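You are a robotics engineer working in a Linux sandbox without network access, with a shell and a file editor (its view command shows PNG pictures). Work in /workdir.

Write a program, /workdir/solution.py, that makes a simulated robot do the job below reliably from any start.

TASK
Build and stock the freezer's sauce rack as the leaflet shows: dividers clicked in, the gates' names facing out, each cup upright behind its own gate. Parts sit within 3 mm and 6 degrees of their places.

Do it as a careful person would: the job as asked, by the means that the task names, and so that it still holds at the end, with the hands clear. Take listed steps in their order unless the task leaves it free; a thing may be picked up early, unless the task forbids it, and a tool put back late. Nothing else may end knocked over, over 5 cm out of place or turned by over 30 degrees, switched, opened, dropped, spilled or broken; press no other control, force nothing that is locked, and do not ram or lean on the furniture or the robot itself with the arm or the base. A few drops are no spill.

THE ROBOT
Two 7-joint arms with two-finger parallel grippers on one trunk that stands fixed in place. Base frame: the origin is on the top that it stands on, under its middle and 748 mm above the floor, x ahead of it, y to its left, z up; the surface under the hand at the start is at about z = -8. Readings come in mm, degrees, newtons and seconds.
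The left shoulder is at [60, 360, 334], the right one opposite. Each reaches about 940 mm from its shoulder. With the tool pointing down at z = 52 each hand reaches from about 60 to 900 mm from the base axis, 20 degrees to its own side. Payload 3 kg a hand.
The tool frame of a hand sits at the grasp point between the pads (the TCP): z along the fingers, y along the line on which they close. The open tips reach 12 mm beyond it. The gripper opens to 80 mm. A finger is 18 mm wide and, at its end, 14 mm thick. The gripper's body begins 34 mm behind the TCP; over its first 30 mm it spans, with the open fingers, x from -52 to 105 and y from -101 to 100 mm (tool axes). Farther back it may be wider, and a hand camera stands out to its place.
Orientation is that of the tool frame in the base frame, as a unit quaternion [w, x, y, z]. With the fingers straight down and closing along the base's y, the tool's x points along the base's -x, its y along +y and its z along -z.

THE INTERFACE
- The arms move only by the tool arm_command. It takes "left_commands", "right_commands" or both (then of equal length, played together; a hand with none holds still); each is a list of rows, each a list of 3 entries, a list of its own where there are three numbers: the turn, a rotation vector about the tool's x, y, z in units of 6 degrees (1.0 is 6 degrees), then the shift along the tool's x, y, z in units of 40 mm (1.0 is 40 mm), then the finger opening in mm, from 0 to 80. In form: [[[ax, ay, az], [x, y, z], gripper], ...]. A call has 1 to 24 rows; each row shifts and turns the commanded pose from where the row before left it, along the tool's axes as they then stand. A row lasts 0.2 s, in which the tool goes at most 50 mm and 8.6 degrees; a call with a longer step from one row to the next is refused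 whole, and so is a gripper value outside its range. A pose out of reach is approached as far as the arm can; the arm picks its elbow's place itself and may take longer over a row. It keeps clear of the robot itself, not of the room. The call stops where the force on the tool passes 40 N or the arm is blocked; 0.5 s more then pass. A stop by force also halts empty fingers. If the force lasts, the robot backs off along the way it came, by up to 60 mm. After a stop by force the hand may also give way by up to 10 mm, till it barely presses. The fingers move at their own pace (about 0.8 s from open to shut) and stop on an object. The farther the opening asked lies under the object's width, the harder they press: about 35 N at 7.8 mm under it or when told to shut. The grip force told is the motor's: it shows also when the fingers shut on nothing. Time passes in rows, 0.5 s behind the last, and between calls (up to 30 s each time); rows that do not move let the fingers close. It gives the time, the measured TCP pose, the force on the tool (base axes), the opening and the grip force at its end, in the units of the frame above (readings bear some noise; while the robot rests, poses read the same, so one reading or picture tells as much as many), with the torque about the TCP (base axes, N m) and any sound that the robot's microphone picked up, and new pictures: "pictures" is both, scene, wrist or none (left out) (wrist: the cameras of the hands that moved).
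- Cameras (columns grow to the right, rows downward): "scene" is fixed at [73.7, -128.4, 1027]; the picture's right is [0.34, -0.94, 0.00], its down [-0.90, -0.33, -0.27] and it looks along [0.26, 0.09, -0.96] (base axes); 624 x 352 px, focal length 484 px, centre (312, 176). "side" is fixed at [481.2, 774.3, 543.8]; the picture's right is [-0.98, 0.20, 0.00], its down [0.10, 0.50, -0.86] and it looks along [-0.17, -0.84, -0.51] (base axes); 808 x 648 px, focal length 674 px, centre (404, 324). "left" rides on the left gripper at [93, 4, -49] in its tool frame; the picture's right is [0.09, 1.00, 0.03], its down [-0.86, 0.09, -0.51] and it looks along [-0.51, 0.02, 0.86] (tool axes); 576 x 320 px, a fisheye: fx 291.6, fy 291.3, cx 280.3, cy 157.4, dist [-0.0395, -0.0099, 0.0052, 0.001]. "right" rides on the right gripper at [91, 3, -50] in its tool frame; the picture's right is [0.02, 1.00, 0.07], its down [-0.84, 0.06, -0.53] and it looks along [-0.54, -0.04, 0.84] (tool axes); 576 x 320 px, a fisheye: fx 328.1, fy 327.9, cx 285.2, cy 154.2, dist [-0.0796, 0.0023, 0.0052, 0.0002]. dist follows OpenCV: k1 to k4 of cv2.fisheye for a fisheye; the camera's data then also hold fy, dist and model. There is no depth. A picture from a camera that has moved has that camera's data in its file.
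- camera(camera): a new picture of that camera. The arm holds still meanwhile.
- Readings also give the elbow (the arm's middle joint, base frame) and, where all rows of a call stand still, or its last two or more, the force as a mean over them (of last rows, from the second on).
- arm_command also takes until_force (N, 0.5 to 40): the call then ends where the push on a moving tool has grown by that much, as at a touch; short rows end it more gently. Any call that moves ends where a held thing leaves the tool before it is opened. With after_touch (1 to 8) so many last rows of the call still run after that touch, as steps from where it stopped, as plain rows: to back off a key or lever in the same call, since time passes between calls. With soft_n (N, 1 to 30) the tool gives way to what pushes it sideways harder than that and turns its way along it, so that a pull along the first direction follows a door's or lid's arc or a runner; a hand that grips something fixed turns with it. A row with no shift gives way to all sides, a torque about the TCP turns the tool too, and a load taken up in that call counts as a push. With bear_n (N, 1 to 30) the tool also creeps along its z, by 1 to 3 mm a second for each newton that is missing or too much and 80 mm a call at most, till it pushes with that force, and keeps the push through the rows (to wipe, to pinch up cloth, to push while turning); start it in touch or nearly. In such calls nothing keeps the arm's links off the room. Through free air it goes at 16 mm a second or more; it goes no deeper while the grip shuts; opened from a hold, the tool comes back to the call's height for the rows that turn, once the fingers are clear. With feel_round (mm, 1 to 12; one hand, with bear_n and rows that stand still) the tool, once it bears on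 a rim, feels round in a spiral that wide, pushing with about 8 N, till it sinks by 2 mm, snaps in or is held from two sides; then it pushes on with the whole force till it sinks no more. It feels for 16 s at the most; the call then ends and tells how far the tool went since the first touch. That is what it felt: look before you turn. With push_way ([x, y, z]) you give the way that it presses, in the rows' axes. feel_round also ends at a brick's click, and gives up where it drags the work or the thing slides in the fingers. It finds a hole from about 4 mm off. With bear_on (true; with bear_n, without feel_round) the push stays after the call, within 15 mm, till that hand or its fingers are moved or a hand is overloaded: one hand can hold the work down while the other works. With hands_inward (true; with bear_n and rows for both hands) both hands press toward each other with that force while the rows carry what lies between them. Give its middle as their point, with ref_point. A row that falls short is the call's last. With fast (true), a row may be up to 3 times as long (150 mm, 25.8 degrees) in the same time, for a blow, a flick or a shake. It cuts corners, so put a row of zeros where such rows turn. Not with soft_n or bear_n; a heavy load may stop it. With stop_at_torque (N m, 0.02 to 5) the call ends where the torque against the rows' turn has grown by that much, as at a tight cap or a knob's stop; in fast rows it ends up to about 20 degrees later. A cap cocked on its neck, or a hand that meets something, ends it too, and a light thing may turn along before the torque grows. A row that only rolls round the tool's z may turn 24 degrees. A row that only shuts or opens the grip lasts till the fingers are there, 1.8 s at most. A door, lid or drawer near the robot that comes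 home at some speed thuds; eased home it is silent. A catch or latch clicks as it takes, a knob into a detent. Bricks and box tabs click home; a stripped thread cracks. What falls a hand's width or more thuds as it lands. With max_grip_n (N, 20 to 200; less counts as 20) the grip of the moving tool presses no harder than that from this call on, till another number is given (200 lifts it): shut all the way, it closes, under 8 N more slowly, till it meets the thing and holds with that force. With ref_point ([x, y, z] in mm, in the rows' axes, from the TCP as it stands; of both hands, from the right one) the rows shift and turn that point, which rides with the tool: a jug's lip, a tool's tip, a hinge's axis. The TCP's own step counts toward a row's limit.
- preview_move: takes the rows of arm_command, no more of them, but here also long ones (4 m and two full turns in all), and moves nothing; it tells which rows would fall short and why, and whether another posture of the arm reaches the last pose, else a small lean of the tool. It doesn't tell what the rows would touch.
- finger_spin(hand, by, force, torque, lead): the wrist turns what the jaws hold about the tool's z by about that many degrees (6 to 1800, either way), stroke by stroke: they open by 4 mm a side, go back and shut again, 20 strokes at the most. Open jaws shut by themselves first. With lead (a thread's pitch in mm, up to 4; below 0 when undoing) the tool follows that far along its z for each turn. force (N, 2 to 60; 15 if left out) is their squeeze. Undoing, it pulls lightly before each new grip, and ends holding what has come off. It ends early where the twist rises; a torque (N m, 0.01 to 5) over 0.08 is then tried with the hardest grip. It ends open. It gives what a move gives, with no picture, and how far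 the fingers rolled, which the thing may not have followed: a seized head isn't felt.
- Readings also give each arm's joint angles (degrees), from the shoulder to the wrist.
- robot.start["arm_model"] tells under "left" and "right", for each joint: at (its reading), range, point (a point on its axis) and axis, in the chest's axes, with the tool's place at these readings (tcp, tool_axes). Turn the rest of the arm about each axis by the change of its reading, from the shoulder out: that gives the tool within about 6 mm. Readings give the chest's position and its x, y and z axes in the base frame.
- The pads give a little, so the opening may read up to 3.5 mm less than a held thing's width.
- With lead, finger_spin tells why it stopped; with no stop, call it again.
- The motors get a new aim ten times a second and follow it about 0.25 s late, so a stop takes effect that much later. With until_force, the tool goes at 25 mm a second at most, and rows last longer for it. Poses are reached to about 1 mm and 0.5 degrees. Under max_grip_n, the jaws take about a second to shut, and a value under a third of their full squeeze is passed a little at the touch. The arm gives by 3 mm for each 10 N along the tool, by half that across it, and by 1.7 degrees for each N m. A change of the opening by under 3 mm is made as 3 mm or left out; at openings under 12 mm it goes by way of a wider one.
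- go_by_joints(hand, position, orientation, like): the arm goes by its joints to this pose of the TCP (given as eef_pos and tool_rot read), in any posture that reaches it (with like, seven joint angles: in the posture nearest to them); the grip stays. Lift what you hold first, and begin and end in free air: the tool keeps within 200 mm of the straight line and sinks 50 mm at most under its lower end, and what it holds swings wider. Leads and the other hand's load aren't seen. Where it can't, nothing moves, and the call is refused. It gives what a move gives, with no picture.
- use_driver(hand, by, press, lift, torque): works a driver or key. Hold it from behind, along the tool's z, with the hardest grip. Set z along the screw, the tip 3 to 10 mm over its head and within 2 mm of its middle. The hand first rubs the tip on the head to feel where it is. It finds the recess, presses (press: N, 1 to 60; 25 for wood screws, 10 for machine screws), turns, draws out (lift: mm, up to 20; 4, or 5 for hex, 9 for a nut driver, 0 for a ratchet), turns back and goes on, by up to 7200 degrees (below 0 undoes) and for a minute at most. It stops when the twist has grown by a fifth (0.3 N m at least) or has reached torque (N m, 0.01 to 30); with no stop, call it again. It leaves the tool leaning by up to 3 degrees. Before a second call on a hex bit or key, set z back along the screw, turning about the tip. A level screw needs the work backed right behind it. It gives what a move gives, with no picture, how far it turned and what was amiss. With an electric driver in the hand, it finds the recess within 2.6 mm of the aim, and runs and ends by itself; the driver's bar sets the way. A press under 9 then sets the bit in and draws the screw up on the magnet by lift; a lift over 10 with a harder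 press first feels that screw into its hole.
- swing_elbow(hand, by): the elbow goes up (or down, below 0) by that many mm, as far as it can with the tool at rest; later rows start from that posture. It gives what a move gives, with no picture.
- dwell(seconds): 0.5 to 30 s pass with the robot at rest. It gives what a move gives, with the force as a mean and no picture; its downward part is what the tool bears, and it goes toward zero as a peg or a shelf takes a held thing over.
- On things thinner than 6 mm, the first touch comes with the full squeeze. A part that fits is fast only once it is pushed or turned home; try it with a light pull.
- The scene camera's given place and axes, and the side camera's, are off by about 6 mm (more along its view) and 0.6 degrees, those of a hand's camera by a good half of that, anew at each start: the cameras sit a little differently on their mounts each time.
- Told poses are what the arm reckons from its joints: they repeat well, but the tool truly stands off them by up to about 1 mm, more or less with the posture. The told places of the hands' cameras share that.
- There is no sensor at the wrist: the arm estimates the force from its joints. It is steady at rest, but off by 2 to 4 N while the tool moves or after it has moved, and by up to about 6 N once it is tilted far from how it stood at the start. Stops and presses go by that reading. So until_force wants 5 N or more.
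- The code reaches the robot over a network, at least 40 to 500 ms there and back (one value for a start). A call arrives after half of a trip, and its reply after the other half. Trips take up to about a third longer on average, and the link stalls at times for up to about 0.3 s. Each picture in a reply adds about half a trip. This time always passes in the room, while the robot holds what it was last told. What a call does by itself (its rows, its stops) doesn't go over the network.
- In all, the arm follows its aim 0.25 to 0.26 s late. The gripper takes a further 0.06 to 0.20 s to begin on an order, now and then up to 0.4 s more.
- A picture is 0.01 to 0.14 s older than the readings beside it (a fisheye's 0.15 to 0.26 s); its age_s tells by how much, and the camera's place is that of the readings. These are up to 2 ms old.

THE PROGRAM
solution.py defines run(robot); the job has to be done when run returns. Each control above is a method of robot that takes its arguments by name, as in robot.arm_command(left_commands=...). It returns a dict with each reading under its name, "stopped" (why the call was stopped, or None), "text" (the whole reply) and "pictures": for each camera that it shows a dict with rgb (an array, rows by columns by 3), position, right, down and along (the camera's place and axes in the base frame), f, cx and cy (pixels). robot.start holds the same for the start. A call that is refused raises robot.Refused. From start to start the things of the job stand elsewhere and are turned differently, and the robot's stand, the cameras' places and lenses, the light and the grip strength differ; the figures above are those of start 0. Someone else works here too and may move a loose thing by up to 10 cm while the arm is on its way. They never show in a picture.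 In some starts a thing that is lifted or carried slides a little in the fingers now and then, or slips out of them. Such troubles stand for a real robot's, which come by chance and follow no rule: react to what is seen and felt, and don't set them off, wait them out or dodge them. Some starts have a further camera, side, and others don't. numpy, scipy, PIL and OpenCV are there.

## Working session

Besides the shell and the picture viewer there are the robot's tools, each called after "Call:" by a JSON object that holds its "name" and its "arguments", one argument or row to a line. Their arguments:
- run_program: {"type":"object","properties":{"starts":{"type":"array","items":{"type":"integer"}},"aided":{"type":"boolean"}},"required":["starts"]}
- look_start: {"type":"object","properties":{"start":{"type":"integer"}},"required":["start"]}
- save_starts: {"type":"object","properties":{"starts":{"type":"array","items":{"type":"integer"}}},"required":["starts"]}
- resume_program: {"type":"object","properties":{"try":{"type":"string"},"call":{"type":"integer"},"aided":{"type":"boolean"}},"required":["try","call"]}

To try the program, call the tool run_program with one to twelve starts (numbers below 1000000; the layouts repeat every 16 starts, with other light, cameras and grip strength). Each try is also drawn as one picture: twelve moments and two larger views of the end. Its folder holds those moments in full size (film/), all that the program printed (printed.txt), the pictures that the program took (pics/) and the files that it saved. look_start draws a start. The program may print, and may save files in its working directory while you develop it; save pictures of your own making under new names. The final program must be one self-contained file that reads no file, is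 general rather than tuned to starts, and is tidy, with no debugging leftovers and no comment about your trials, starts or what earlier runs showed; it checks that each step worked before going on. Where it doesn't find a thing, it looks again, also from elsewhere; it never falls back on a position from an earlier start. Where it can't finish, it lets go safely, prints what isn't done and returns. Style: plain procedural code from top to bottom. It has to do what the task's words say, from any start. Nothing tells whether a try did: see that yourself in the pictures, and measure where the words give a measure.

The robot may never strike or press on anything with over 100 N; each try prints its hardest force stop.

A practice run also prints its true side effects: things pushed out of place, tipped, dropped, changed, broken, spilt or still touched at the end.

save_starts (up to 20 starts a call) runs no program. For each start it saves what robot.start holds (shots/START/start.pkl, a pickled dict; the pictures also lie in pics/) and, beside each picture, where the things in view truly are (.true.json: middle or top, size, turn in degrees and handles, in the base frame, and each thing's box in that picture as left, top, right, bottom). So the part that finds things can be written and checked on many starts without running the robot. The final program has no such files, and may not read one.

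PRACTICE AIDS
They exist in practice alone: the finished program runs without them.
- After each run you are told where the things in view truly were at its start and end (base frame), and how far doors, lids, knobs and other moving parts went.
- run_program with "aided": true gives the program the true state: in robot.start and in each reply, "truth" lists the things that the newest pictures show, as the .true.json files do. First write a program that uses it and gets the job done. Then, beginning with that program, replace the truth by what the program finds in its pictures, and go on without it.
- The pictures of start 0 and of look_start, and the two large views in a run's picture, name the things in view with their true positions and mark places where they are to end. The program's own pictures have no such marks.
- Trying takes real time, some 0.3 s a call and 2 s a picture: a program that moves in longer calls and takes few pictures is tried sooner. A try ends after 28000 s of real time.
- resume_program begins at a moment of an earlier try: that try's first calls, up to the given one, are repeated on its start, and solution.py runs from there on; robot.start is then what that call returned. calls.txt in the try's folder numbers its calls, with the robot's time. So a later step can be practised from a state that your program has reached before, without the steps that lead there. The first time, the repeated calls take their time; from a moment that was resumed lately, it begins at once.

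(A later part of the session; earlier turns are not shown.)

```bash
cd /workdir && ls && cat b.sh && wc -l src/*.py && cat src/p0_head.py src/p1_cam.py src/p2_arm.py
```

```text
b.sh
ba0.py
ds.py
e1.py
e2.py
ed.py
geo.py
inhand.py
kin.py
last.sh
lg.sh
lib0.py
lib1.py
lib2.py
mont.py
moved.py
pics
runs
shots
show.py
sol.py
solution.py
src
src_v1
start0
t1.py
t2.py
t3.py
t4.py
t5.py
t6.py
t7.py
t8.py
v
cd /workdir
python3 - "$@" <<'P'
import sys
mid=sys.argv[1:] or ['p3b_leaflet','p4_find']
s='\n\n\n'.join(open(f'/workdir/src/{f}.py').read().strip('\n') for f in ['p0_head','p1_cam','p2_arm','p3_plate',*mid,'p5_job'])+'\n'
open('/workdir/sol.py','w').write(s); open('/workdir/solution.py','w').write(s+open('/workdir/src/dev.py').read())
P
python3 -m pyflakes sol.py 2>/dev/null; python3 -c "import sol"
   32 src/aided_find.py
   47 src/dev.py
   92 src/p0_head.py
   68 src/p1_cam.py
  276 src/p2_arm.py
  108 src/p3_plate.py
   70 src/p3b_leaflet.py
  217 src/p4_find.py
  347 src/p5_job.py
   10 src/setup.py
 1267 total
"""Builds and stocks the sauce rack: dividers, gates, back stops, then cups.

Lengths are in mm, angles in degrees. The rack's measures below are nominal; the true ones are these
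times the scale that is measured on the plate's slots.
"""
from collections import Counter

import cv2
import numpy as np
from scipy.optimize import least_squares, minimize
from scipy.spatial.transform import Rotation

HANDS = ("left", "right")
SIDE = {"left": 1, "right": -1}
OTHER = {"left": "right", "right": "left"}
UP = np.array([0.0, 0.0, 1.0])

# The plate's frame: origin in the middle gate's slot, u toward the back, v to the left.
LANE = 63.0
CROSS_SLOTS_U = (0.0, 61.0, 116.4, 171.8)
DIVIDER_SLOTS_U = (26.7, 160.3)
CUPS_U = (30.5, 85.9, 141.3)
SLOTS = np.array([[u, v * LANE, 0] for u in CROSS_SLOTS_U for v in (1, 0, -1)]
                 + [[u, v * LANE, 0] for u in DIVIDER_SLOTS_U for v in (1.5, 0.5, -0.5, -1.5)])
SLOT_YAWS = np.array([90] * 12 + [0] * 8)
PLATE_THICKNESS = 13.3

# Length and height (without the tab) of the flat parts.
PANEL = {"divider": (200.5, 30.5), "gate": (51.5, 31.3), "stop": (51.5, 45.7)}
WALL, FOOT, TAB, BEVEL = 3.9, 9.5, 9.5, 9.0
SAUCES = ("red", "yellow", "green")
DIVIDER_PITCH = 44.0
CUP_RADIUS, CUP_HEIGHT, LABEL_RADIUS = 26.7, 40.0, 22.0

# The arm: links in their own frames, joint ranges, and the signs of the mirrored readings.
UPPER_ARM, FOREARM, WRIST = np.array([[82.5, 0, 316], [-82.5, 0, 384], [-88, 0, 207]])
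JOINT_MIN = np.array([-164, -99, -164, 6, -164, -33, -209])
JOINT_MAX = np.array([164, 99, 164, 174, 164, 179, 119])
REST = np.array([-8.0, -28, 0, 140, 0, 68, -8])
JOINT_SIGN = {"left": np.array([-1, 1, -1, 1, -1, 1, -1]), "right": np.ones(7)}
FINGER_TIP, FINGER_THICKNESS, FINGER_WIDTH = 12.0, 14.0, 18.0

state = {}


class Unfinished(Exception):
    """A step that could not be done."""


# ---------------------------------------------------------------- geometry

def turn(axis, degrees):
    """Rotation matrices about axis 0, 1 or 2."""
    angle = np.radians(degrees)
    i, j = (axis + 1) % 3, (axis + 2) % 3
    matrix = np.zeros(np.shape(angle) + (3, 3))
    matrix[..., axis, axis] = 1
    matrix[..., i, i] = matrix[..., j, j] = np.cos(angle)
    matrix[..., j, i] = np.sin(angle)
    matrix[..., i, j] = -np.sin(angle)
    return matrix


def norm(vectors):
    return np.linalg.norm(vectors, axis=-1)


def wrap(degrees, period=360):
    return (degrees + period / 2) % period - period / 2


def heading(yaw):
    return turn(2, yaw)[..., 0]


def yaw_of(vector):
    return np.degrees(np.arctan2(vector[1], vector[0]))


def tool_down(yaw, lean=0.0):
    """The tool with its fingers down, leaning toward the heading along which its camera looks."""
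    return turn(2, yaw) @ turn(1, 180.0 - lean)


def on_plate(u, v, height=0.0):
    return state["origin"] + state["scale"] * turn(2, state["yaw"]) @ [u, v, height]


def table_z():
    return state["origin"][2] - state["scale"] * PLATE_THICKNESS


# ---------------------------------------------------------------- cameras

def lens_gain(view, angle):
    return np.polyval([*view["dist"][::-1], 1], angle ** 2)


def project(view, points):
    """Pixels of points that are given in the base frame."""
    local = (points - view["position"]) @ view["axes"].T
    radius = np.hypot(local[..., 0], local[..., 1]) + 1e-9
    angle = np.minimum(np.arctan2(radius, local[..., 2]), 1.5)
    spread = (angle * lens_gain(view, angle) if view.get("model") == "fisheye" else np.tan(angle)) / radius
    return [view["cx"], view["cy"]] + local[..., :2] * spread[..., None] * [view["f"], view.get("fy", view["f"])]


def unproject(view, pixels, z):
    """The points at height z that these pixels show."""
    flat = (pixels - [view["cx"], view["cy"]]) / [view["f"], view.get("fy", view["f"])]
    radius = norm(flat)[..., None] + 1e-9
    angle = np.arctan(radius)
    if view.get("model") == "fisheye":
        for _ in range(15):
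            angle = radius / lens_gain(view, angle)
    rays = np.concatenate([flat / radius * np.sin(angle), np.cos(angle)], -1) @ view["axes"]
    return view["position"] + rays * (z - view["position"][2]) / rays[..., 2:]


def in_picture(view, pixels):
    """Which pixels lie in the picture and not on the fingers."""
    return cv2.remap(view["clear"], pixels.astype(np.float32), None, cv2.INTER_NEAREST) > 0


def colours_at(view, points):
    """The picture's colours at a two-dimensional array of points."""
    pixels = project(view, points).astype(np.float32)
    return cv2.remap(view["rgb"], pixels, None, cv2.INTER_LINEAR, borderMode=cv2.BORDER_REPLICATE)


def level_grid(middle, half_x, half_y, step):
    x, y = np.meshgrid(np.arange(-half_x, half_x + step / 2, step),
                       np.arange(-half_y, half_y + step / 2, step), indexing="ij")
    return middle + np.stack([x, y, np.zeros_like(x)], -1)


def remount(view, error):
    """The view with its camera shifted (error[:3]) and turned (error[3:]) in its own axes."""
    axes = Rotation.from_rotvec(error[3:], degrees=True).as_matrix().T @ view["axes"]
    return dict(view, position=view["position"] + error[:3] @ view["axes"], axes=axes)


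def as_view(hand, picture):
    view = remount(dict(picture, camera=hand, rgb=picture["rgb"].astype(np.float32),
                        position=np.array(picture["position"], float),
                        axes=np.array([picture["right"], picture["down"], picture["along"]], float),
                        clear=np.ones(picture["rgb"].shape[:2], np.uint8)), state["mount"][hand])
    position, axes = measured_pose(hand)
    for side in (1, -1):
        for out, ahead in ((7, 3), (16, -14)):
            finger = project(view, position + axes @ [0, side * (opening(hand) / 2 + out), ahead])
            cv2.circle(view["clear"], finger.astype(int).tolist(), 45, 0, -1)
    return view


def take_view(robot, hand):
    robot.dwell(seconds=0.5)
    return as_view(hand, robot.camera(camera=hand)["pictures"][hand])


# ---------------------------------------------------------------- the arms' model

def link_frames(hand, joints):
    """Origin and axes of shoulder, upper arm, elbow, wrist and tool."""
    q = np.moveaxis(joints * JOINT_SIGN[hand], -1, 0)
    shoulder = state["shoulder"][hand]
    first = turn(2, q[0])
    upper = first @ turn(1, q[1]) @ turn(2, q[2])
    elbow = shoulder + upper @ UPPER_ARM
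    lower = upper @ turn(1, q[3])
    wrist = elbow + lower @ FOREARM
    rolled = lower @ turn(2, q[4])
    bent = rolled @ turn(1, q[5])
    return [(shoulder, first), (shoulder, upper), (elbow, lower), (wrist, rolled),
            (wrist + bent @ WRIST, bent @ turn(2, q[6]))]


def postures(hand, position, axes):
    """All joint angles that give a tool pose, in small steps of the last joint."""
    last = np.arange(JOINT_MIN[6], JOINT_MAX[6], 2.0) * JOINT_SIGN[hand][6]
    q7 = np.tile(last, 2)
    bent = axes @ turn(2, -q7)
    span = position - bent @ WRIST - state["shoulder"][hand]
    a, b = norm(UPPER_ARM), norm(FOREARM)
    offset = np.arctan2(UPPER_ARM[0], UPPER_ARM[2]) - np.arctan2(FOREARM[0], FOREARM[2])
    with np.errstate(invalid="ignore"):
        q4 = np.degrees(np.arccos((norm(span) ** 2 - a * a - b * b) / (2 * a * b)) + offset)
        before = turn(1, -q4) @ UPPER_ARM + FOREARM
        after = np.einsum("nij,ni->nj", bent, span)
        q5 = np.degrees(np.arcsin(-after[:, 1] / before[:, 0]))
        q5[len(last):] = wrap(180 - q5[len(last):])
        q6 = wrap(np.degrees(np.arctan2(before[:, 0] * np.cos(np.radians(q5)), before[:, 2])
                             - np.arctan2(after[:, 0], after[:, 2])))
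        upper = bent @ turn(1, -q6) @ turn(2, -q5) @ turn(1, -q4)
        found = []
        for sign in (1, -1):
            first_three = np.degrees([np.arctan2(sign * upper[:, 1, 2], sign * upper[:, 0, 2]),
                                      sign * np.arccos(upper[:, 2, 2]),
                                      np.arctan2(sign * upper[:, 2, 1], -sign * upper[:, 2, 0])])
            found.append(np.column_stack([*first_three, q4, q5, q6, q7]) * JOINT_SIGN[hand])
    joints = np.vstack(found)
    return joints[joint_margins(joints).min(1) > 2.5]


def joint_margins(joints):
    return np.minimum(joints - JOINT_MIN, JOINT_MAX - joints)


def awkwardness(joints):
    """Grows near the joints' ends and as the elbow or forearm rolls out of the arm's plane."""
    tight = np.maximum(0, 1 - joint_margins(joints) / [40, 40, 40, 12, 25, 18, 30])
    return 20 * (tight ** 2).sum(-1) + (joints / 90) ** 2 @ [2, 8, 5, 0, 4, 0, 0]


# Spheres (link, centre, radius) that cover the arm; the outer ones are those of wrist and hand.
SPHERES = ([(0, (0, y, 0), 66) for y in (-55, 55)] + [(1, (0, 0, z), 60) for z in (130, 220)]
           + [(2, (0, y, 0), 66) for y in (-45, 45)]
           + [(3, centre, 58) for centre in ((0, 0, -290), (0, 20, -200), (0, 65, -100), (0, 70, 0), (0, 0, 0))]
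           + [(4, (0, 0, z), 50) for z in (-235, -180, -130)] + [(4, (65, 0, -125), 25)]
           + [(4, (0, y, -62), 36) for y in (-72, -36, 0, 36, 72)] + [(4, (-30, 0, -70), 28)]
           + [(4, (93, 3, -58), 24), (4, (0, -35, -8), 20), (4, (0, 35, -8), 20)])
RADII = np.array([radius for _, _, radius in SPHERES])
OUTER = np.array([link == 4 or link == 3 and centre[2] == 0 for link, centre, _ in SPHERES])


def sphere_centres(frames):
    return np.stack([frames[link][0] + frames[link][1] @ centre for link, centre, _ in SPHERES], -2)


def gap_to_post(points, top, radius):
    offset = points - top
    offset[..., 2] = np.maximum(offset[..., 2], 0)
    return norm(offset) - radius


def clearance(hand, joints, travelling=True):
    """How far postures stay from the room, the leaflet and the robot; travelling, also from the work."""
    frames = link_frames(hand, joints)
    centres = sphere_centres(frames)
    radii, outer = RADII, OUTER
    if travelling:
        load = frames[4][0][:, None] + state["load"][hand] @ np.swapaxes(frames[4][1], 1, 2)
        centres = np.concatenate([centres, load], 1)
        radii = np.r_[RADII, np.zeros(load.shape[1])]
        outer = np.r_[OUTER, np.ones(load.shape[1], bool)]
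    other = sphere_centres(link_frames(OTHER[hand], REST))
    gaps = [gap_to_leaflet(centres) - 5, 680 - np.abs(centres[..., 1]), centres[..., 0] + 140,
            gap_to_post(centres, [15, 0, 80], 65), gap_to_post(centres, [-30, 0, 900], 40),
            gap_to_post(centres, state["shoulder"][OTHER[hand]], 80),
            (norm(centres[:, :, None] - other) - RADII).min(-1) - 25]
    if travelling:
        gaps.append(centres[..., 2] - state["clutter_z"])
    gap = (np.minimum.reduce(gaps) - radii).min(-1)
    own = np.minimum(gap_to_post(centres[:, outer], state["shoulder"][hand], 70),
                     (norm(centres[:, outer, None] - centres[:, None, :4]) - RADII[:4]).min(-1) - 10)
    return np.minimum(gap, (own - radii[outer]).min(-1))


def gap_to_leaflet(points):
    """The distance to the leaflet or to the wall behind it."""
    foot, yaw, slope, width = state["leaflet"]
    x, y, z = np.moveaxis((points - foot) @ turn(2, yaw), -1, 0)
    before = np.maximum(z * np.cos(slope) - x * np.sin(slope), z - 0.72 * width * np.sin(slope))
    return np.minimum(np.hypot(np.maximum(before, 0), np.maximum(np.abs(y) - width / 2, 0)), 220 - x)


def free_legs(hand, starts, ends, least):
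    """Which straight joint moves keep that much clearance."""
    starts, ends = np.broadcast_arrays(np.atleast_2d(starts), np.atleast_2d(ends))
    free = np.ones(len(starts), bool)
    for part in (1, 0.5, 0.25, 0.75, *np.arange(0.03, 1, 0.06)):
        if free.any():
            free[free] = clearance(hand, starts[free] + part * (ends - starts)[free]) >= least
    return free


def joint_route(hand, start, goal):
    """Postures to pass on the way to the goal, the goal included; None where no way is found."""
    least = min(0, clearance(hand, np.array([start, goal])).min() - 2)
    if free_legs(hand, start, goal, least)[0]:
        return [goal]
    random = np.random.default_rng(0)
    for spread in (10, 20, 40):
        vias = start + random.uniform(0, 1, (500, 1)) * (goal - start) + random.normal(0, spread, (500, 7))
        vias = np.clip(vias, JOINT_MIN + 4, JOINT_MAX - 4)
        vias = vias[link_frames(hand, vias)[4][1][:, 2, 2] < -0.75]
        vias = vias[np.argsort(norm(vias - start) + norm(vias - goal))]
        first, last = free_legs(hand, start, vias, least), free_legs(hand, goal, vias, least)
        if (first & last).any():
            return [vias[first & last][0], goal]
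        for via in vias[first][:30]:
            onward = vias[last][free_legs(hand, via, vias[last], least)]
            if len(onward):
                return [via, onward[0], goal]
    return None


def ranked_ways(options):
    """Options (cost, hand, high pose, low pose or None) with the arm's cost and a posture added, best first."""
    ways = []
    for extra, hand, high, low in options:
        joints, costs = usable_postures(hand, high, True)
        if low is not None and len(joints):
            below, below_costs = usable_postures(hand, low, False)
            change = joints[:, None] - below
            change[..., 0] += 0.9 * change[..., 2]
            change[..., 2] *= 0.3
            costs = costs + (below_costs + (norm(change) / 30) ** 4).min(1, initial=np.inf)
        costs = costs + norm(joints - joint_angles(hand)) / 100
        for branch in (joints[:, 4] < -70, np.abs(joints[:, 4]) <= 70, joints[:, 4] > 70):
            if branch.any() and costs[branch].min() < 150:
                ways.append((extra + costs[branch].min(), hand, high, low, joints[branch][costs[branch].argmin()]))
    return sorted(ways, key=lambda way: way[0])


def usable_postures(hand, pose, travelling):
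    joints = postures(hand, *pose)
    gaps = clearance(hand, joints, travelling)
    costs = awkwardness(joints) + 0.4 * np.maximum(0, 25 - gaps)
    return joints[gaps > 0], costs[gaps > 0]


# ---------------------------------------------------------------- moving

def joint_angles(hand):
    return np.array(state["reading"][hand + "_joint angles"], float)


def measured_pose(hand):
    w, x, y, z = state["reading"][hand + "_tool_rot"]
    return np.array(state["reading"][hand + "_eef_pos"], float), Rotation.from_quat([x, y, z, w]).as_matrix()


def opening(hand):
    return state["reading"][hand + "_opening"]


def rows_between(start, goal, grip, step):
    shift = goal[0] - start[0]
    spin = Rotation.from_matrix(start[1].T @ goal[1]).as_rotvec(degrees=True)
    count = int(max(1, np.ceil(norm(shift) / step), np.ceil(norm(spin) / 6)))
    rows = []
    for index in range(count):
        axes = start[1] @ Rotation.from_rotvec(spin * index / count, degrees=True).as_matrix()
        rows.append([(spin / count / 6).tolist(), (shift @ axes / count / 40).tolist(), float(grip)])
    return rows


def move(robot, hand, position=None, axes=None, grip=None, step=20, **options):
    """Moves the tool in a straight line, step mm a row. Tells whether it went without a stop."""
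    start = state["aim"][hand]
    goal = (start[0] if position is None else position, start[1] if axes is None else axes)
    if grip is not None:
        state["grip"][hand] = grip
    rows = rows_between(start, goal, state["grip"][hand], step)
    for first in range(0, len(rows), 24):
        state["reading"] = robot.arm_command(**{hand + "_commands": rows[first:first + 24]}, **options)
        state["heard"] += str(state["reading"].get("heard", ""))
        if state["reading"]["stopped"] or "out of reach" in state["reading"]["text"]:
            state["aim"][hand] = measured_pose(hand)
            return False
    state["aim"][hand] = goal
    return True


def go_to_posture(robot, hand, joints):
    position, axes = link_frames(hand, joints)[4]
    x, y, z, w = Rotation.from_matrix(axes).as_quat().tolist()
    state["reading"] = robot.go_by_joints(hand=hand, position=position.tolist(), orientation=[w, x, y, z],
                                          like=joints.tolist())
    arrived = not state["reading"]["stopped"] and norm(measured_pose(hand)[0] - position) < 4
    state["aim"][hand] = (position, axes) if arrived else measured_pose(hand)
    return arrived


def travel(robot, hand, goal):
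    """Brings the arm to a posture, in pieces along which the tool goes nearly straight."""
    here = joint_angles(hand)
    route = joint_route(hand, here, goal)
    if route is None:
        return False
    while route:
        track = link_frames(hand, np.linspace(here, route[0], 9))[4][0]
        bulge = norm(track - np.linspace(track[0], track[-1], 9)).max()
        if bulge < 120 and track[:, 2].min() > track[[0, -1], 2].min() - 30:
            try:
                if not go_to_posture(robot, hand, route[0]):
                    return False
                here = route.pop(0)
                continue
            except robot.Refused:
                if norm(route[0] - here) < 15:
                    return False
        route.insert(0, (here + route[0]) / 2)
    return True


def approach(robot, ways, grip=None):
    """Goes to the high pose of the first way whose low pose the arm can go on to; gives its hand and poses."""
    tried = []
    for _, hand, high, low, joints in ways:
        if tried.count(hand) == 5:
            continue
        tried.append(hand)
        park(robot, OTHER[hand])
        if grip not in (None, state["grip"][hand]):
            move(robot, hand, grip=grip)
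        if not travel(robot, hand, joints):
            continue
        if low is None or "short" not in robot.preview_move(
                **{hand + "_commands": rows_between(high, low, state["grip"][hand], 20)})["text"]:
            return hand, high, low
    return None


def park(robot, hand):
    if np.abs(joint_angles(hand) - REST).max() > 5 and not travel(robot, hand, REST):
        raise Unfinished(f"the {hand} arm can't get out of the way")


def view_pose(hand, target, distance, yaw, slant):
    """The tool pose from which the hand's camera sees a target along a heading, slant degrees off the vertical."""
    place, along = state["camera_on_tool"][hand]
    axes = tool_down(yaw, slant - np.degrees(np.arctan2(-along[0], along[2])))
    return target - axes @ (place + distance * along), axes


def look(robot, hands, target, distance, yaw, slant):
    """A list with a view of the target along about this heading; an empty one where no hand gets there."""
    options = [(back / 8 + steeper + abs(aside) / 2, hand,
                view_pose(hand, target, distance + back, yaw + aside, slant - steeper), None)
               for hand in hands for aside in (0, -25, 25) for back in (0, 50, 100) for steeper in (0, 8)]
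    chosen = approach(robot, ranked_ways(options), None if state["held"] else 80)
    return [take_view(robot, chosen[0])] if chosen else []
```

```bash
cd /workdir && cat src/p5_job.py src/dev.py
```

```text
# ---------------------------------------------------------------- grips

PANEL_OPENING = 18
PANEL_DEPTH = 19.0  # how far below a part's top the fingers reach
CUP_DEPTH = 7.5
SYMMETRY = {"gate": (0,), "stop": (0, 180), "divider": (0, 180), "cup": range(0, 360, 15)}


def body_points(part):
    """Points that cover a part."""
    if part["kind"] == "cup":
        points = [radius * heading(yaw) - depth * UP for yaw in range(0, 360, 15) for radius, depth in
                  ((10, 0), (19, 0), (CUP_RADIUS, 0), (CUP_RADIUS, 6), (24.5, 14), (23.5, 26), (22, CUP_HEIGHT))]
    else:
        length, height = PANEL[part["kind"]]
        points = [(x, y, z) for x in np.linspace(-length / 2, length / 2, round(length / 5))
                  for y in np.linspace(-TAB, height, 6) for z in (-WALL / 2, WALL / 2)]
    return part["position"] + state["scale"] * np.array(points) @ part["axes"].T


def hand_gap(pose, grip, points):
    """The least distance from points to the hand: to its fingers, its body and its cameras."""
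    local = (points - pose[0]) @ pose[1]
    local[:, 1] = np.abs(local[:, 1])
    boxes = np.array([[(-9, grip / 2, -12), (9, grip / 2 + FINGER_THICKNESS, FINGER_TIP)],
                      [(-11, grip / 2, -34), (11, grip / 2 + 26, -8)],
                      [(-22, 0, -120), (22, 102, -34)], [(-52, 0, -120), (108, 25, -34)]])
    return norm(np.maximum(0, np.maximum(boxes[:, 0] - local[:, None], local[:, None] - boxes[:, 1]))).min()


def holding_poses(part, depth, leans):
    """Tool poses that hold a standing part, with the fingers' lowest edge that far below its top."""
    cup = part["kind"] == "cup"
    top = part["position"] + (0 if cup else state["scale"] * PANEL[part["kind"]][1]) * UP
    poses = []
    for spin in SYMMETRY["cup" if cup else "stop"]:
        for lean in leans:
            axes = tool_down(yaw_of(part["axes"][:, 0]) + spin, lean)
            reach = np.abs(axes[2]) @ [FINGER_WIDTH / 2, 0, FINGER_TIP]
            poses.append((top + (reach - depth) * UP - axes[:, 2] * [1, 1, 0] * max(0, reach - depth), axes))
    return poses


def carried_pose(part, hold, goal, spin):
    """The tool's pose once it has brought the part to the goal, spun about the vertical."""
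    rotation = turn(2, spin) @ goal["axes"] @ part["axes"].T
    return goal["position"] + rotation @ (hold[0] - part["position"]), rotation @ hold[1]


def reach_options(hands, part, place, poses, grip):
    """Options for those poses round the part at a place that leave room to the other parts."""
    others = [body_points(other) for other in state["parts"]
              if other is not part and norm(other["position"] - place["position"]) < 250]
    lift = (state["clutter_z"] + 12 - body_points(dict(place, kind=part["kind"]))[:, 2].min()) * UP
    options = []
    for position, axes in poses:
        gaps = np.array([hand_gap((position, axes), grip, points) for points in others])
        if (gaps > 1).all():
            cost = np.degrees(np.arccos(min(1, -axes[2, 2]))) + 0.5 * (np.maximum(0, 8 - gaps) ** 2).sum()
            options += [(cost, hand, (position + lift, axes), (position, axes)) for hand in hands]
    return options


def open_width(part, room):
    return 2 * room + state["scale"] * (2 * CUP_RADIUS if part["kind"] == "cup" else WALL)


def placing_ways(hand, part, hold, goal):
    poses = [carried_pose(part, hold, goal, spin) for spin in SYMMETRY[part["kind"]]]
    return ranked_ways(reach_options([hand], part, goal, poses, open_width(part, 3)))


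def picking_ways(part, poses, goal):
    """Ways to take the part in a grip with which it can also be set down at the goal, best first."""
    picks = ranked_ways(reach_options(HANDS, part, part, poses, open_width(part, 7)))
    ways = []
    for hand in HANDS:
        for cost, _, high, low, joints in [way for way in picks if way[1] == hand][:6]:
            onward = placing_ways(hand, part, low, goal)
            if onward:
                ways.append((cost + onward[0][0], hand, high, low, joints))
    return sorted(ways, key=lambda way: way[0])


# ---------------------------------------------------------------- picking up

def still_held():
    """Whether the fingers still have the part; where they haven't, the hand counts as empty from now on."""
    if state["held"]:
        hand, part, _ = state["held"]
        if not -min(6, 0.7 * open_width(part, 0)) < opening(hand) - open_width(part, 0) < 2:
            count_empty(hand)
    return bool(state["held"])


def count_empty(hand):
    state["held"], state["load"][hand] = None, np.zeros((0, 3))


def cup_near(views, cup, position):
    """The cup as these views show it within a few mm of a position, or None."""
    seen = spot_standing(views, "cup", cup["colour"], level_grid(position, 6, 6, 2).reshape(-1, 3))[0]
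    return sharpen(views, seen) if seen["score"] > 0.45 and norm(seen["position"] - position) < 7 else None


def home_in_on_cup(robot, hand, cup, hold):
    """Comes down over the cup, making sure on the way that it is still there; gives the pose to hold it, or None."""
    views = []
    for height in (state["aim"][hand][0][2], hold[0][2] + 22):
        move(robot, hand, np.r_[hold[0][:2], height])
        views.append(take_view(robot, hand))
        seen = cup_near(views[-1:], cup, cup["position"])
        if not seen:
            return None
    position = sharpen(views, seen)["position"]
    hold = (hold[0] + position - cup["position"], hold[1])
    cup["position"] = position
    return hold


def pick_up(robot, part, hand, above, hold):
    """Takes the part that the hand stands over, and lifts it. Tells whether the hand has it."""
    if part["kind"] == "cup":
        hold = home_in_on_cup(robot, hand, part, hold)
    else:
        move(robot, hand, hold[0] + 25 * UP)
    if hold and move(robot, hand, hold[0], step=4, until_force=9):
        move(robot, hand, grip=0, max_grip_n=20 if part["kind"] == "cup" else 200)
        state["held"] = (hand, part, hold)
        if still_held():
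            points = (body_points(part) - hold[0]) @ hold[1]
            state["load"][hand] = points[(points @ (np.indices((2, 2, 2)).reshape(3, 8) - 0.5)).argmax(0)]
            move(robot, hand, hold[0] + 15 * UP, step=4)
        else:
            move(robot, hand, grip=open_width(part, 7))
    rise(robot, hand, above[0][2])
    return still_held()


def rise(robot, hand, height):
    position = state["aim"][hand][0]
    if position[2] < height:
        move(robot, hand, np.r_[position[:2], height], step=15)


# ---------------------------------------------------------------- setting down

def lower_till_touch(robot, hand, spot, clear_z):
    """Goes over the spot at clear_z and down to it; gives the height at which the held part bears."""
    rise(robot, hand, clear_z)
    if still_held():
        move(robot, hand, np.r_[spot[:2], clear_z])
    if still_held():
        move(robot, hand, spot, step=3, until_force=8)
    return measured_pose(hand)[0][2]


def feel_into_slots(robot, hand, home, yaw, tries):
    """Lowers the held part at its place, then at places round it, till its tabs sink into the slots."""
    tab = state["scale"] * TAB
    first = lower_till_touch(robot, hand, home, home[2] + tab + PANEL_DEPTH)
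    if first < home[2] + tab / 2:
        return still_held()
    # The part may have slid in the fingers, so the height of the top is felt beside the slots.
    inward = np.sign((on_plate(90, 0) - home) @ heading(yaw + 90)) * heading(yaw + 90)
    top = lower_till_touch(robot, hand, home + 5 * inward, first + tab + 4)
    offsets = [(along, across, 0) for along in np.arange(-6, 6.1, 2) for across in (0, -1.4, 1.4, -2.8, 2.8)]
    for offset in sorted(offsets, key=lambda offset: np.hypot(offset[0], 2 * offset[1]))[:tries]:
        if lower_till_touch(robot, hand, home + turn(2, yaw) @ offset, top + 5) < top - tab / 2 or not still_held():
            return still_held()
    return False


def press_home(robot, hand, click):
    """Presses the held part down; where it is to click, ever harder till it does."""
    bearing = measured_pose(hand)[0]
    for push in (7, 9.5, 11.5) if click else (4,):
        move(robot, hand, bearing - push * UP, step=1.5)
        if "snap" in state["heard"]:
            break
    move(robot, hand, measured_pose(hand)[0] - UP, step=3)
    return not click or "snap" in state["heard"]


def feel_cup_down(robot, hand, home):
    """Lowers the held cup; where it bears early, on a neighbour's rim or a wall, a little beside its place."""
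    height = lower_till_touch(robot, hand, home - UP, home[2] + CUP_HEIGHT + 8)
    for yaw in (0, 180, 90, 270):
        if height < home[2] + 3 or not still_held():
            break
        height = lower_till_touch(robot, hand, home - UP + 1.5 * heading(state["yaw"] + yaw), height + 4)
    return still_held() and height < home[2] + CUP_DEPTH


def set_down(robot, goal, tries, click=False):
    """Brings the held part to the goal and, once it sits there, lets go. Tells whether that went well."""
    hand, part, hold = state["held"]
    chosen = approach(robot, placing_ways(hand, part, hold, goal))
    if not (still_held() and chosen):
        return False
    _, above, home = chosen
    state["heard"] = ""
    if part["kind"] == "cup":
        sits = feel_cup_down(robot, hand, home[0])
    else:
        sits = (feel_into_slots(robot, hand, home[0], yaw_of(goal["axes"][:, 0]), tries)
                and press_home(robot, hand, click))
    if sits:
        move(robot, hand, grip=max(12, open_width(part, 2.5)))
        count_empty(hand)
        part.update(goal)
    rise(robot, hand, above[0][2])
    return sits


# ---------------------------------------------------------------- the job

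def plan_seats(lanes):
    """Where the parts go on the plate, in the leaflet's order."""
    lanes = [(sauce, count, v * LANE) for (sauce, count), v in zip(lanes, (1, 0, -1))]
    seats = [("divider", "white", np.mean(DIVIDER_SLOTS_U), v * LANE) for v in (-1.5, -0.5, 0.5, 1.5)]
    seats += [("gate", sauce, 0, v) for sauce, _, v in lanes]
    seats += [("stop", "black", CROSS_SLOTS_U[count], v) for _, count, v in lanes]
    seats += [("cup", sauce, u, v) for sauce, count, v in sorted(lanes, key=lambda lane: lane[1]) for u in CUPS_U[:count]]
    return [dict(kind=kind, colour=colour, u=u, v=v, part=None) for kind, colour, u, v in seats]


def seat_pose(seat):
    if seat["kind"] == "cup":
        return dict(position=on_plate(seat["u"], seat["v"], CUP_HEIGHT), axes=turn(2, state["yaw"]))
    return dict(position=on_plate(seat["u"], seat["v"]), axes=upright(state["yaw"] - 90 * (seat["kind"] != "divider")))


def name_of(part):
    return f"{part['colour']} {part['kind']}"


def find_again(robot, part, near):
    """Looks for a part that isn't where it was: round a point, round its old place, then farther off."""
    others = [other for other in state["parts"] if other is not part and other["kind"] == part["kind"]]
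    for middle in (near, part["position"], *(near + 150 * heading(np.arange(0, 360, 90)))):
        middle = np.r_[middle[:2], table_z() + 20]
        views = [view for yaw, slant in ((0, 0), (-60, 22), (60, 22)) for view in look(robot, HANDS, middle, 330, yaw, slant)]
        for seen in spot_standing(views, part["kind"], part["colour"], table_spots(middle, 160, 1.5)):
            if seen["score"] > 0.55 and all(norm(other["position"] - seen["position"]) > 25 for other in others):
                part.update(sharpen(views, seen))
                if part["kind"] == "gate":
                    face_by_name(robot, [], part)
                return
    raise Unfinished(f"a {name_of(part)} was lost")


def bring_cup_nearer(robot, cup):
    """Takes a cup that stands too close to an arm's foot with a leaning hand, to where another cup has stood."""
    poses = holding_poses(cup, 16, (-20, -27, -34, -41))
    for goal in state["vacated"]:
        if all(norm(part["position"] - goal["position"]) > 62 for part in state["parts"]):
            chosen = approach(robot, picking_ways(cup, poses, goal), open_width(cup, 7))
            if chosen:
                return pick_up(robot, cup, *chosen) and set_down(robot, goal, 0)
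    raise Unfinished(f"a {name_of(cup)} is out of reach")


def fill_seat(robot, seat, seats):
    """One try to bring a part to the seat. Tells whether a part was in reach."""
    loose = [part for part in state["parts"]
             if name_of(part) == name_of(seat) and not any(other["part"] is part for other in seats)]
    for part in sorted(loose, key=lambda part: norm(part["position"] - seat_pose(seat)["position"])):
        poses = (holding_poses(part, CUP_DEPTH, (0, -10)) if part["kind"] == "cup"
                 else holding_poses(part, PANEL_DEPTH, (0, -10, -20, 8)))
        chosen = approach(robot, picking_ways(part, poses, seat_pose(seat)), open_width(part, 7))
        if not chosen:
            continue
        hand = chosen[0]
        pick_up(robot, part, *chosen)
        for tries in (9, 25):
            if state["held"] and set_down(robot, seat_pose(seat), tries, part["kind"] == "divider"):
                seat["part"] = part
                take_view(robot, hand)
                return True
            if state["held"]:
                follow_plate(robot, [hand], seats)
        if still_held() and not set_down(robot, dict(part), 25) and state["held"]:
            raise Unfinished(f"a {name_of(part)} can't be set down")
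        find_again(robot, part, measured_pose(hand)[0])
        return True
    return False


def follow_plate(robot, hands, seats):
    return look(robot, hands, on_plate(90, 0, 20), 300, state["yaw"], 0)


def fill_seats(robot, seats, kind):
    stage = [seat for seat in seats if seat["kind"] == kind]
    for _ in range(len(stage) + 8):
        empty = [seat for seat in stage if not seat["part"]]
        if not empty:
            follow_plate(robot, HANDS, seats)
            look(robot, HANDS, on_plate(50, 0, 20), 260, state["yaw"], 35)
            return
        if not any(fill_seat(robot, seat, seats) for seat in empty):
            if kind != "cup":
                raise Unfinished(f"a {kind} is out of reach")
            cup = next(part for part in state["parts"] if not any(seat["part"] is part for seat in seats))
            if not bring_cup_nearer(robot, cup):
                find_again(robot, cup, cup["position"])
    raise Unfinished(f"the {kind}s don't go into place")


def begin(robot):
    start = robot.start
    state.clear()
    state.update(reading=start, heard="", held=None, clutter_z=80.0, leaflet=(np.array([450.0, 0, 0]), 0.0, 1.05, 450),
                 mount={}, aim={}, grip={}, load={}, shoulder={}, camera_on_tool={})
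    for hand in HANDS:
        position, axes = state["aim"][hand] = measured_pose(hand)
        picture = start["pictures"][hand]
        state["camera_on_tool"][hand] = ((picture["position"] - position) @ axes, picture["along"] @ axes)
        state["shoulder"][hand] = np.add(start["chest position"], start["arm_model"][hand]["point"][0])
        state["mount"][hand], state["grip"][hand] = np.zeros(6), 80
        count_empty(hand)
    for hand in HANDS:
        position = state["aim"][hand][0]
        move(robot, hand, np.array([min(position[0], 540), position[1], 380]), step=40)
    park(robot, "right")


def do_job(robot):
    begin(robot)
    seats = plan_seats(read_leaflet(robot))
    find_plate(robot)
    calibrate(robot)
    state["parts"] = find_parts(robot, seats)
    state["found"] = [dict(part) for part in state["parts"]]
    state["vacated"] = [dict(position=part["position"], axes=part["axes"]) for part in state["parts"] if part["kind"] == "cup"]
    for kind in ("divider", "gate", "stop", "cup"):
        fill_seats(robot, seats, kind)
    for hand in HANDS:
        park(robot, hand)


def run(robot):
    try:
        do_job(robot)
    except Unfinished as reason:
        print("Not done:", reason, robot.n)


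# ---- development recorder
import pickle as _pk, time as _tm, sys as _sys, traceback as _tb, builtins as _bi
_LOG = open('log.txt', 'w')
def dbg(*a):
    _bi.print(*a, file=_LOG); _LOG.flush()
def print(*a):
    _bi.print(*a); dbg('PRINT', *a)
np.set_printoptions(suppress=True, linewidth=200, precision=2)
class _Spy:
    def __init__(s, robot):
        s.r = robot; s.start = robot.start; s.Refused = robot.Refused; s.n = 0; s.rec = []
    def __getattr__(s, name):
        def call(**kw):
            f = _sys._getframe(1); st = []
            while f and f.f_code.co_name != 'run':
                st.append(f.f_code.co_name); f = f.f_back
            where = '<'.join(x for x in st if x not in ('move', 'go_to_posture', 'travel', 'do_job', 'take_view'))
            try:
                r = getattr(s.r, name)(**kw)
            except s.Refused as e:
                dbg(s.n, 'REFUSED', name, where, np.round(kw.get('like', 0)), e); raise
            s.n += 1
            h = kw.get('hand') or ('left' if 'left_commands' in kw else 'right')
            ex = [l[:160] for l in r['text'].split('\n') if not l.startswith(('left_', 'right_', 'chest', 't:', 'taken', 'head pan', 'stops so far')) and 'joints allow' not in l]
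            if name == 'camera':
                p = dict(r['pictures'][kw['camera']])
                s.rec.append(dict(n=s.n, where=where, camera=kw['camera'], pic=p, truth=r.get('truth'), reading={k: v for k, v in state['reading'].items() if k not in ('pictures', 'truth')}))
                dbg(s.n, 'camera', kw['camera'], where)
            elif name == 'preview_move':
                dbg(s.n, 'preview', where, ex)
            elif name != 'dwell':
                dbg(s.n, r['t'], name[:3], h[0], where, r[h + '_eef_pos'], 'F', r[h + '_ft_force'], 'o', r[h + '_opening'], r[h + '_grasp_force'], 'q', np.round(r[h + '_joint angles']).astype(int).tolist(), ex or '')
            elif ex: dbg(s.n, 'dwell', ex)
            return r
        return call
_run = run
def run(robot):
    spy = _Spy(robot); t0 = _tm.time(); c0 = _tm.process_time()
    try:
        _run(spy)
    except Exception:
        dbg(_tb.format_exc()); raise
    finally:
        dbg('real', _tm.time() - t0, 'cpu', _tm.process_time() - c0, {k: state.get(k) for k in ('origin', 'yaw', 'scale', 'mount', 'leaflet')})
        _pk.dump(dict(rec=spy.rec, state={k: v for k, v in state.items() if k != 'reading'}), open('rec.pkl', 'wb'))
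```

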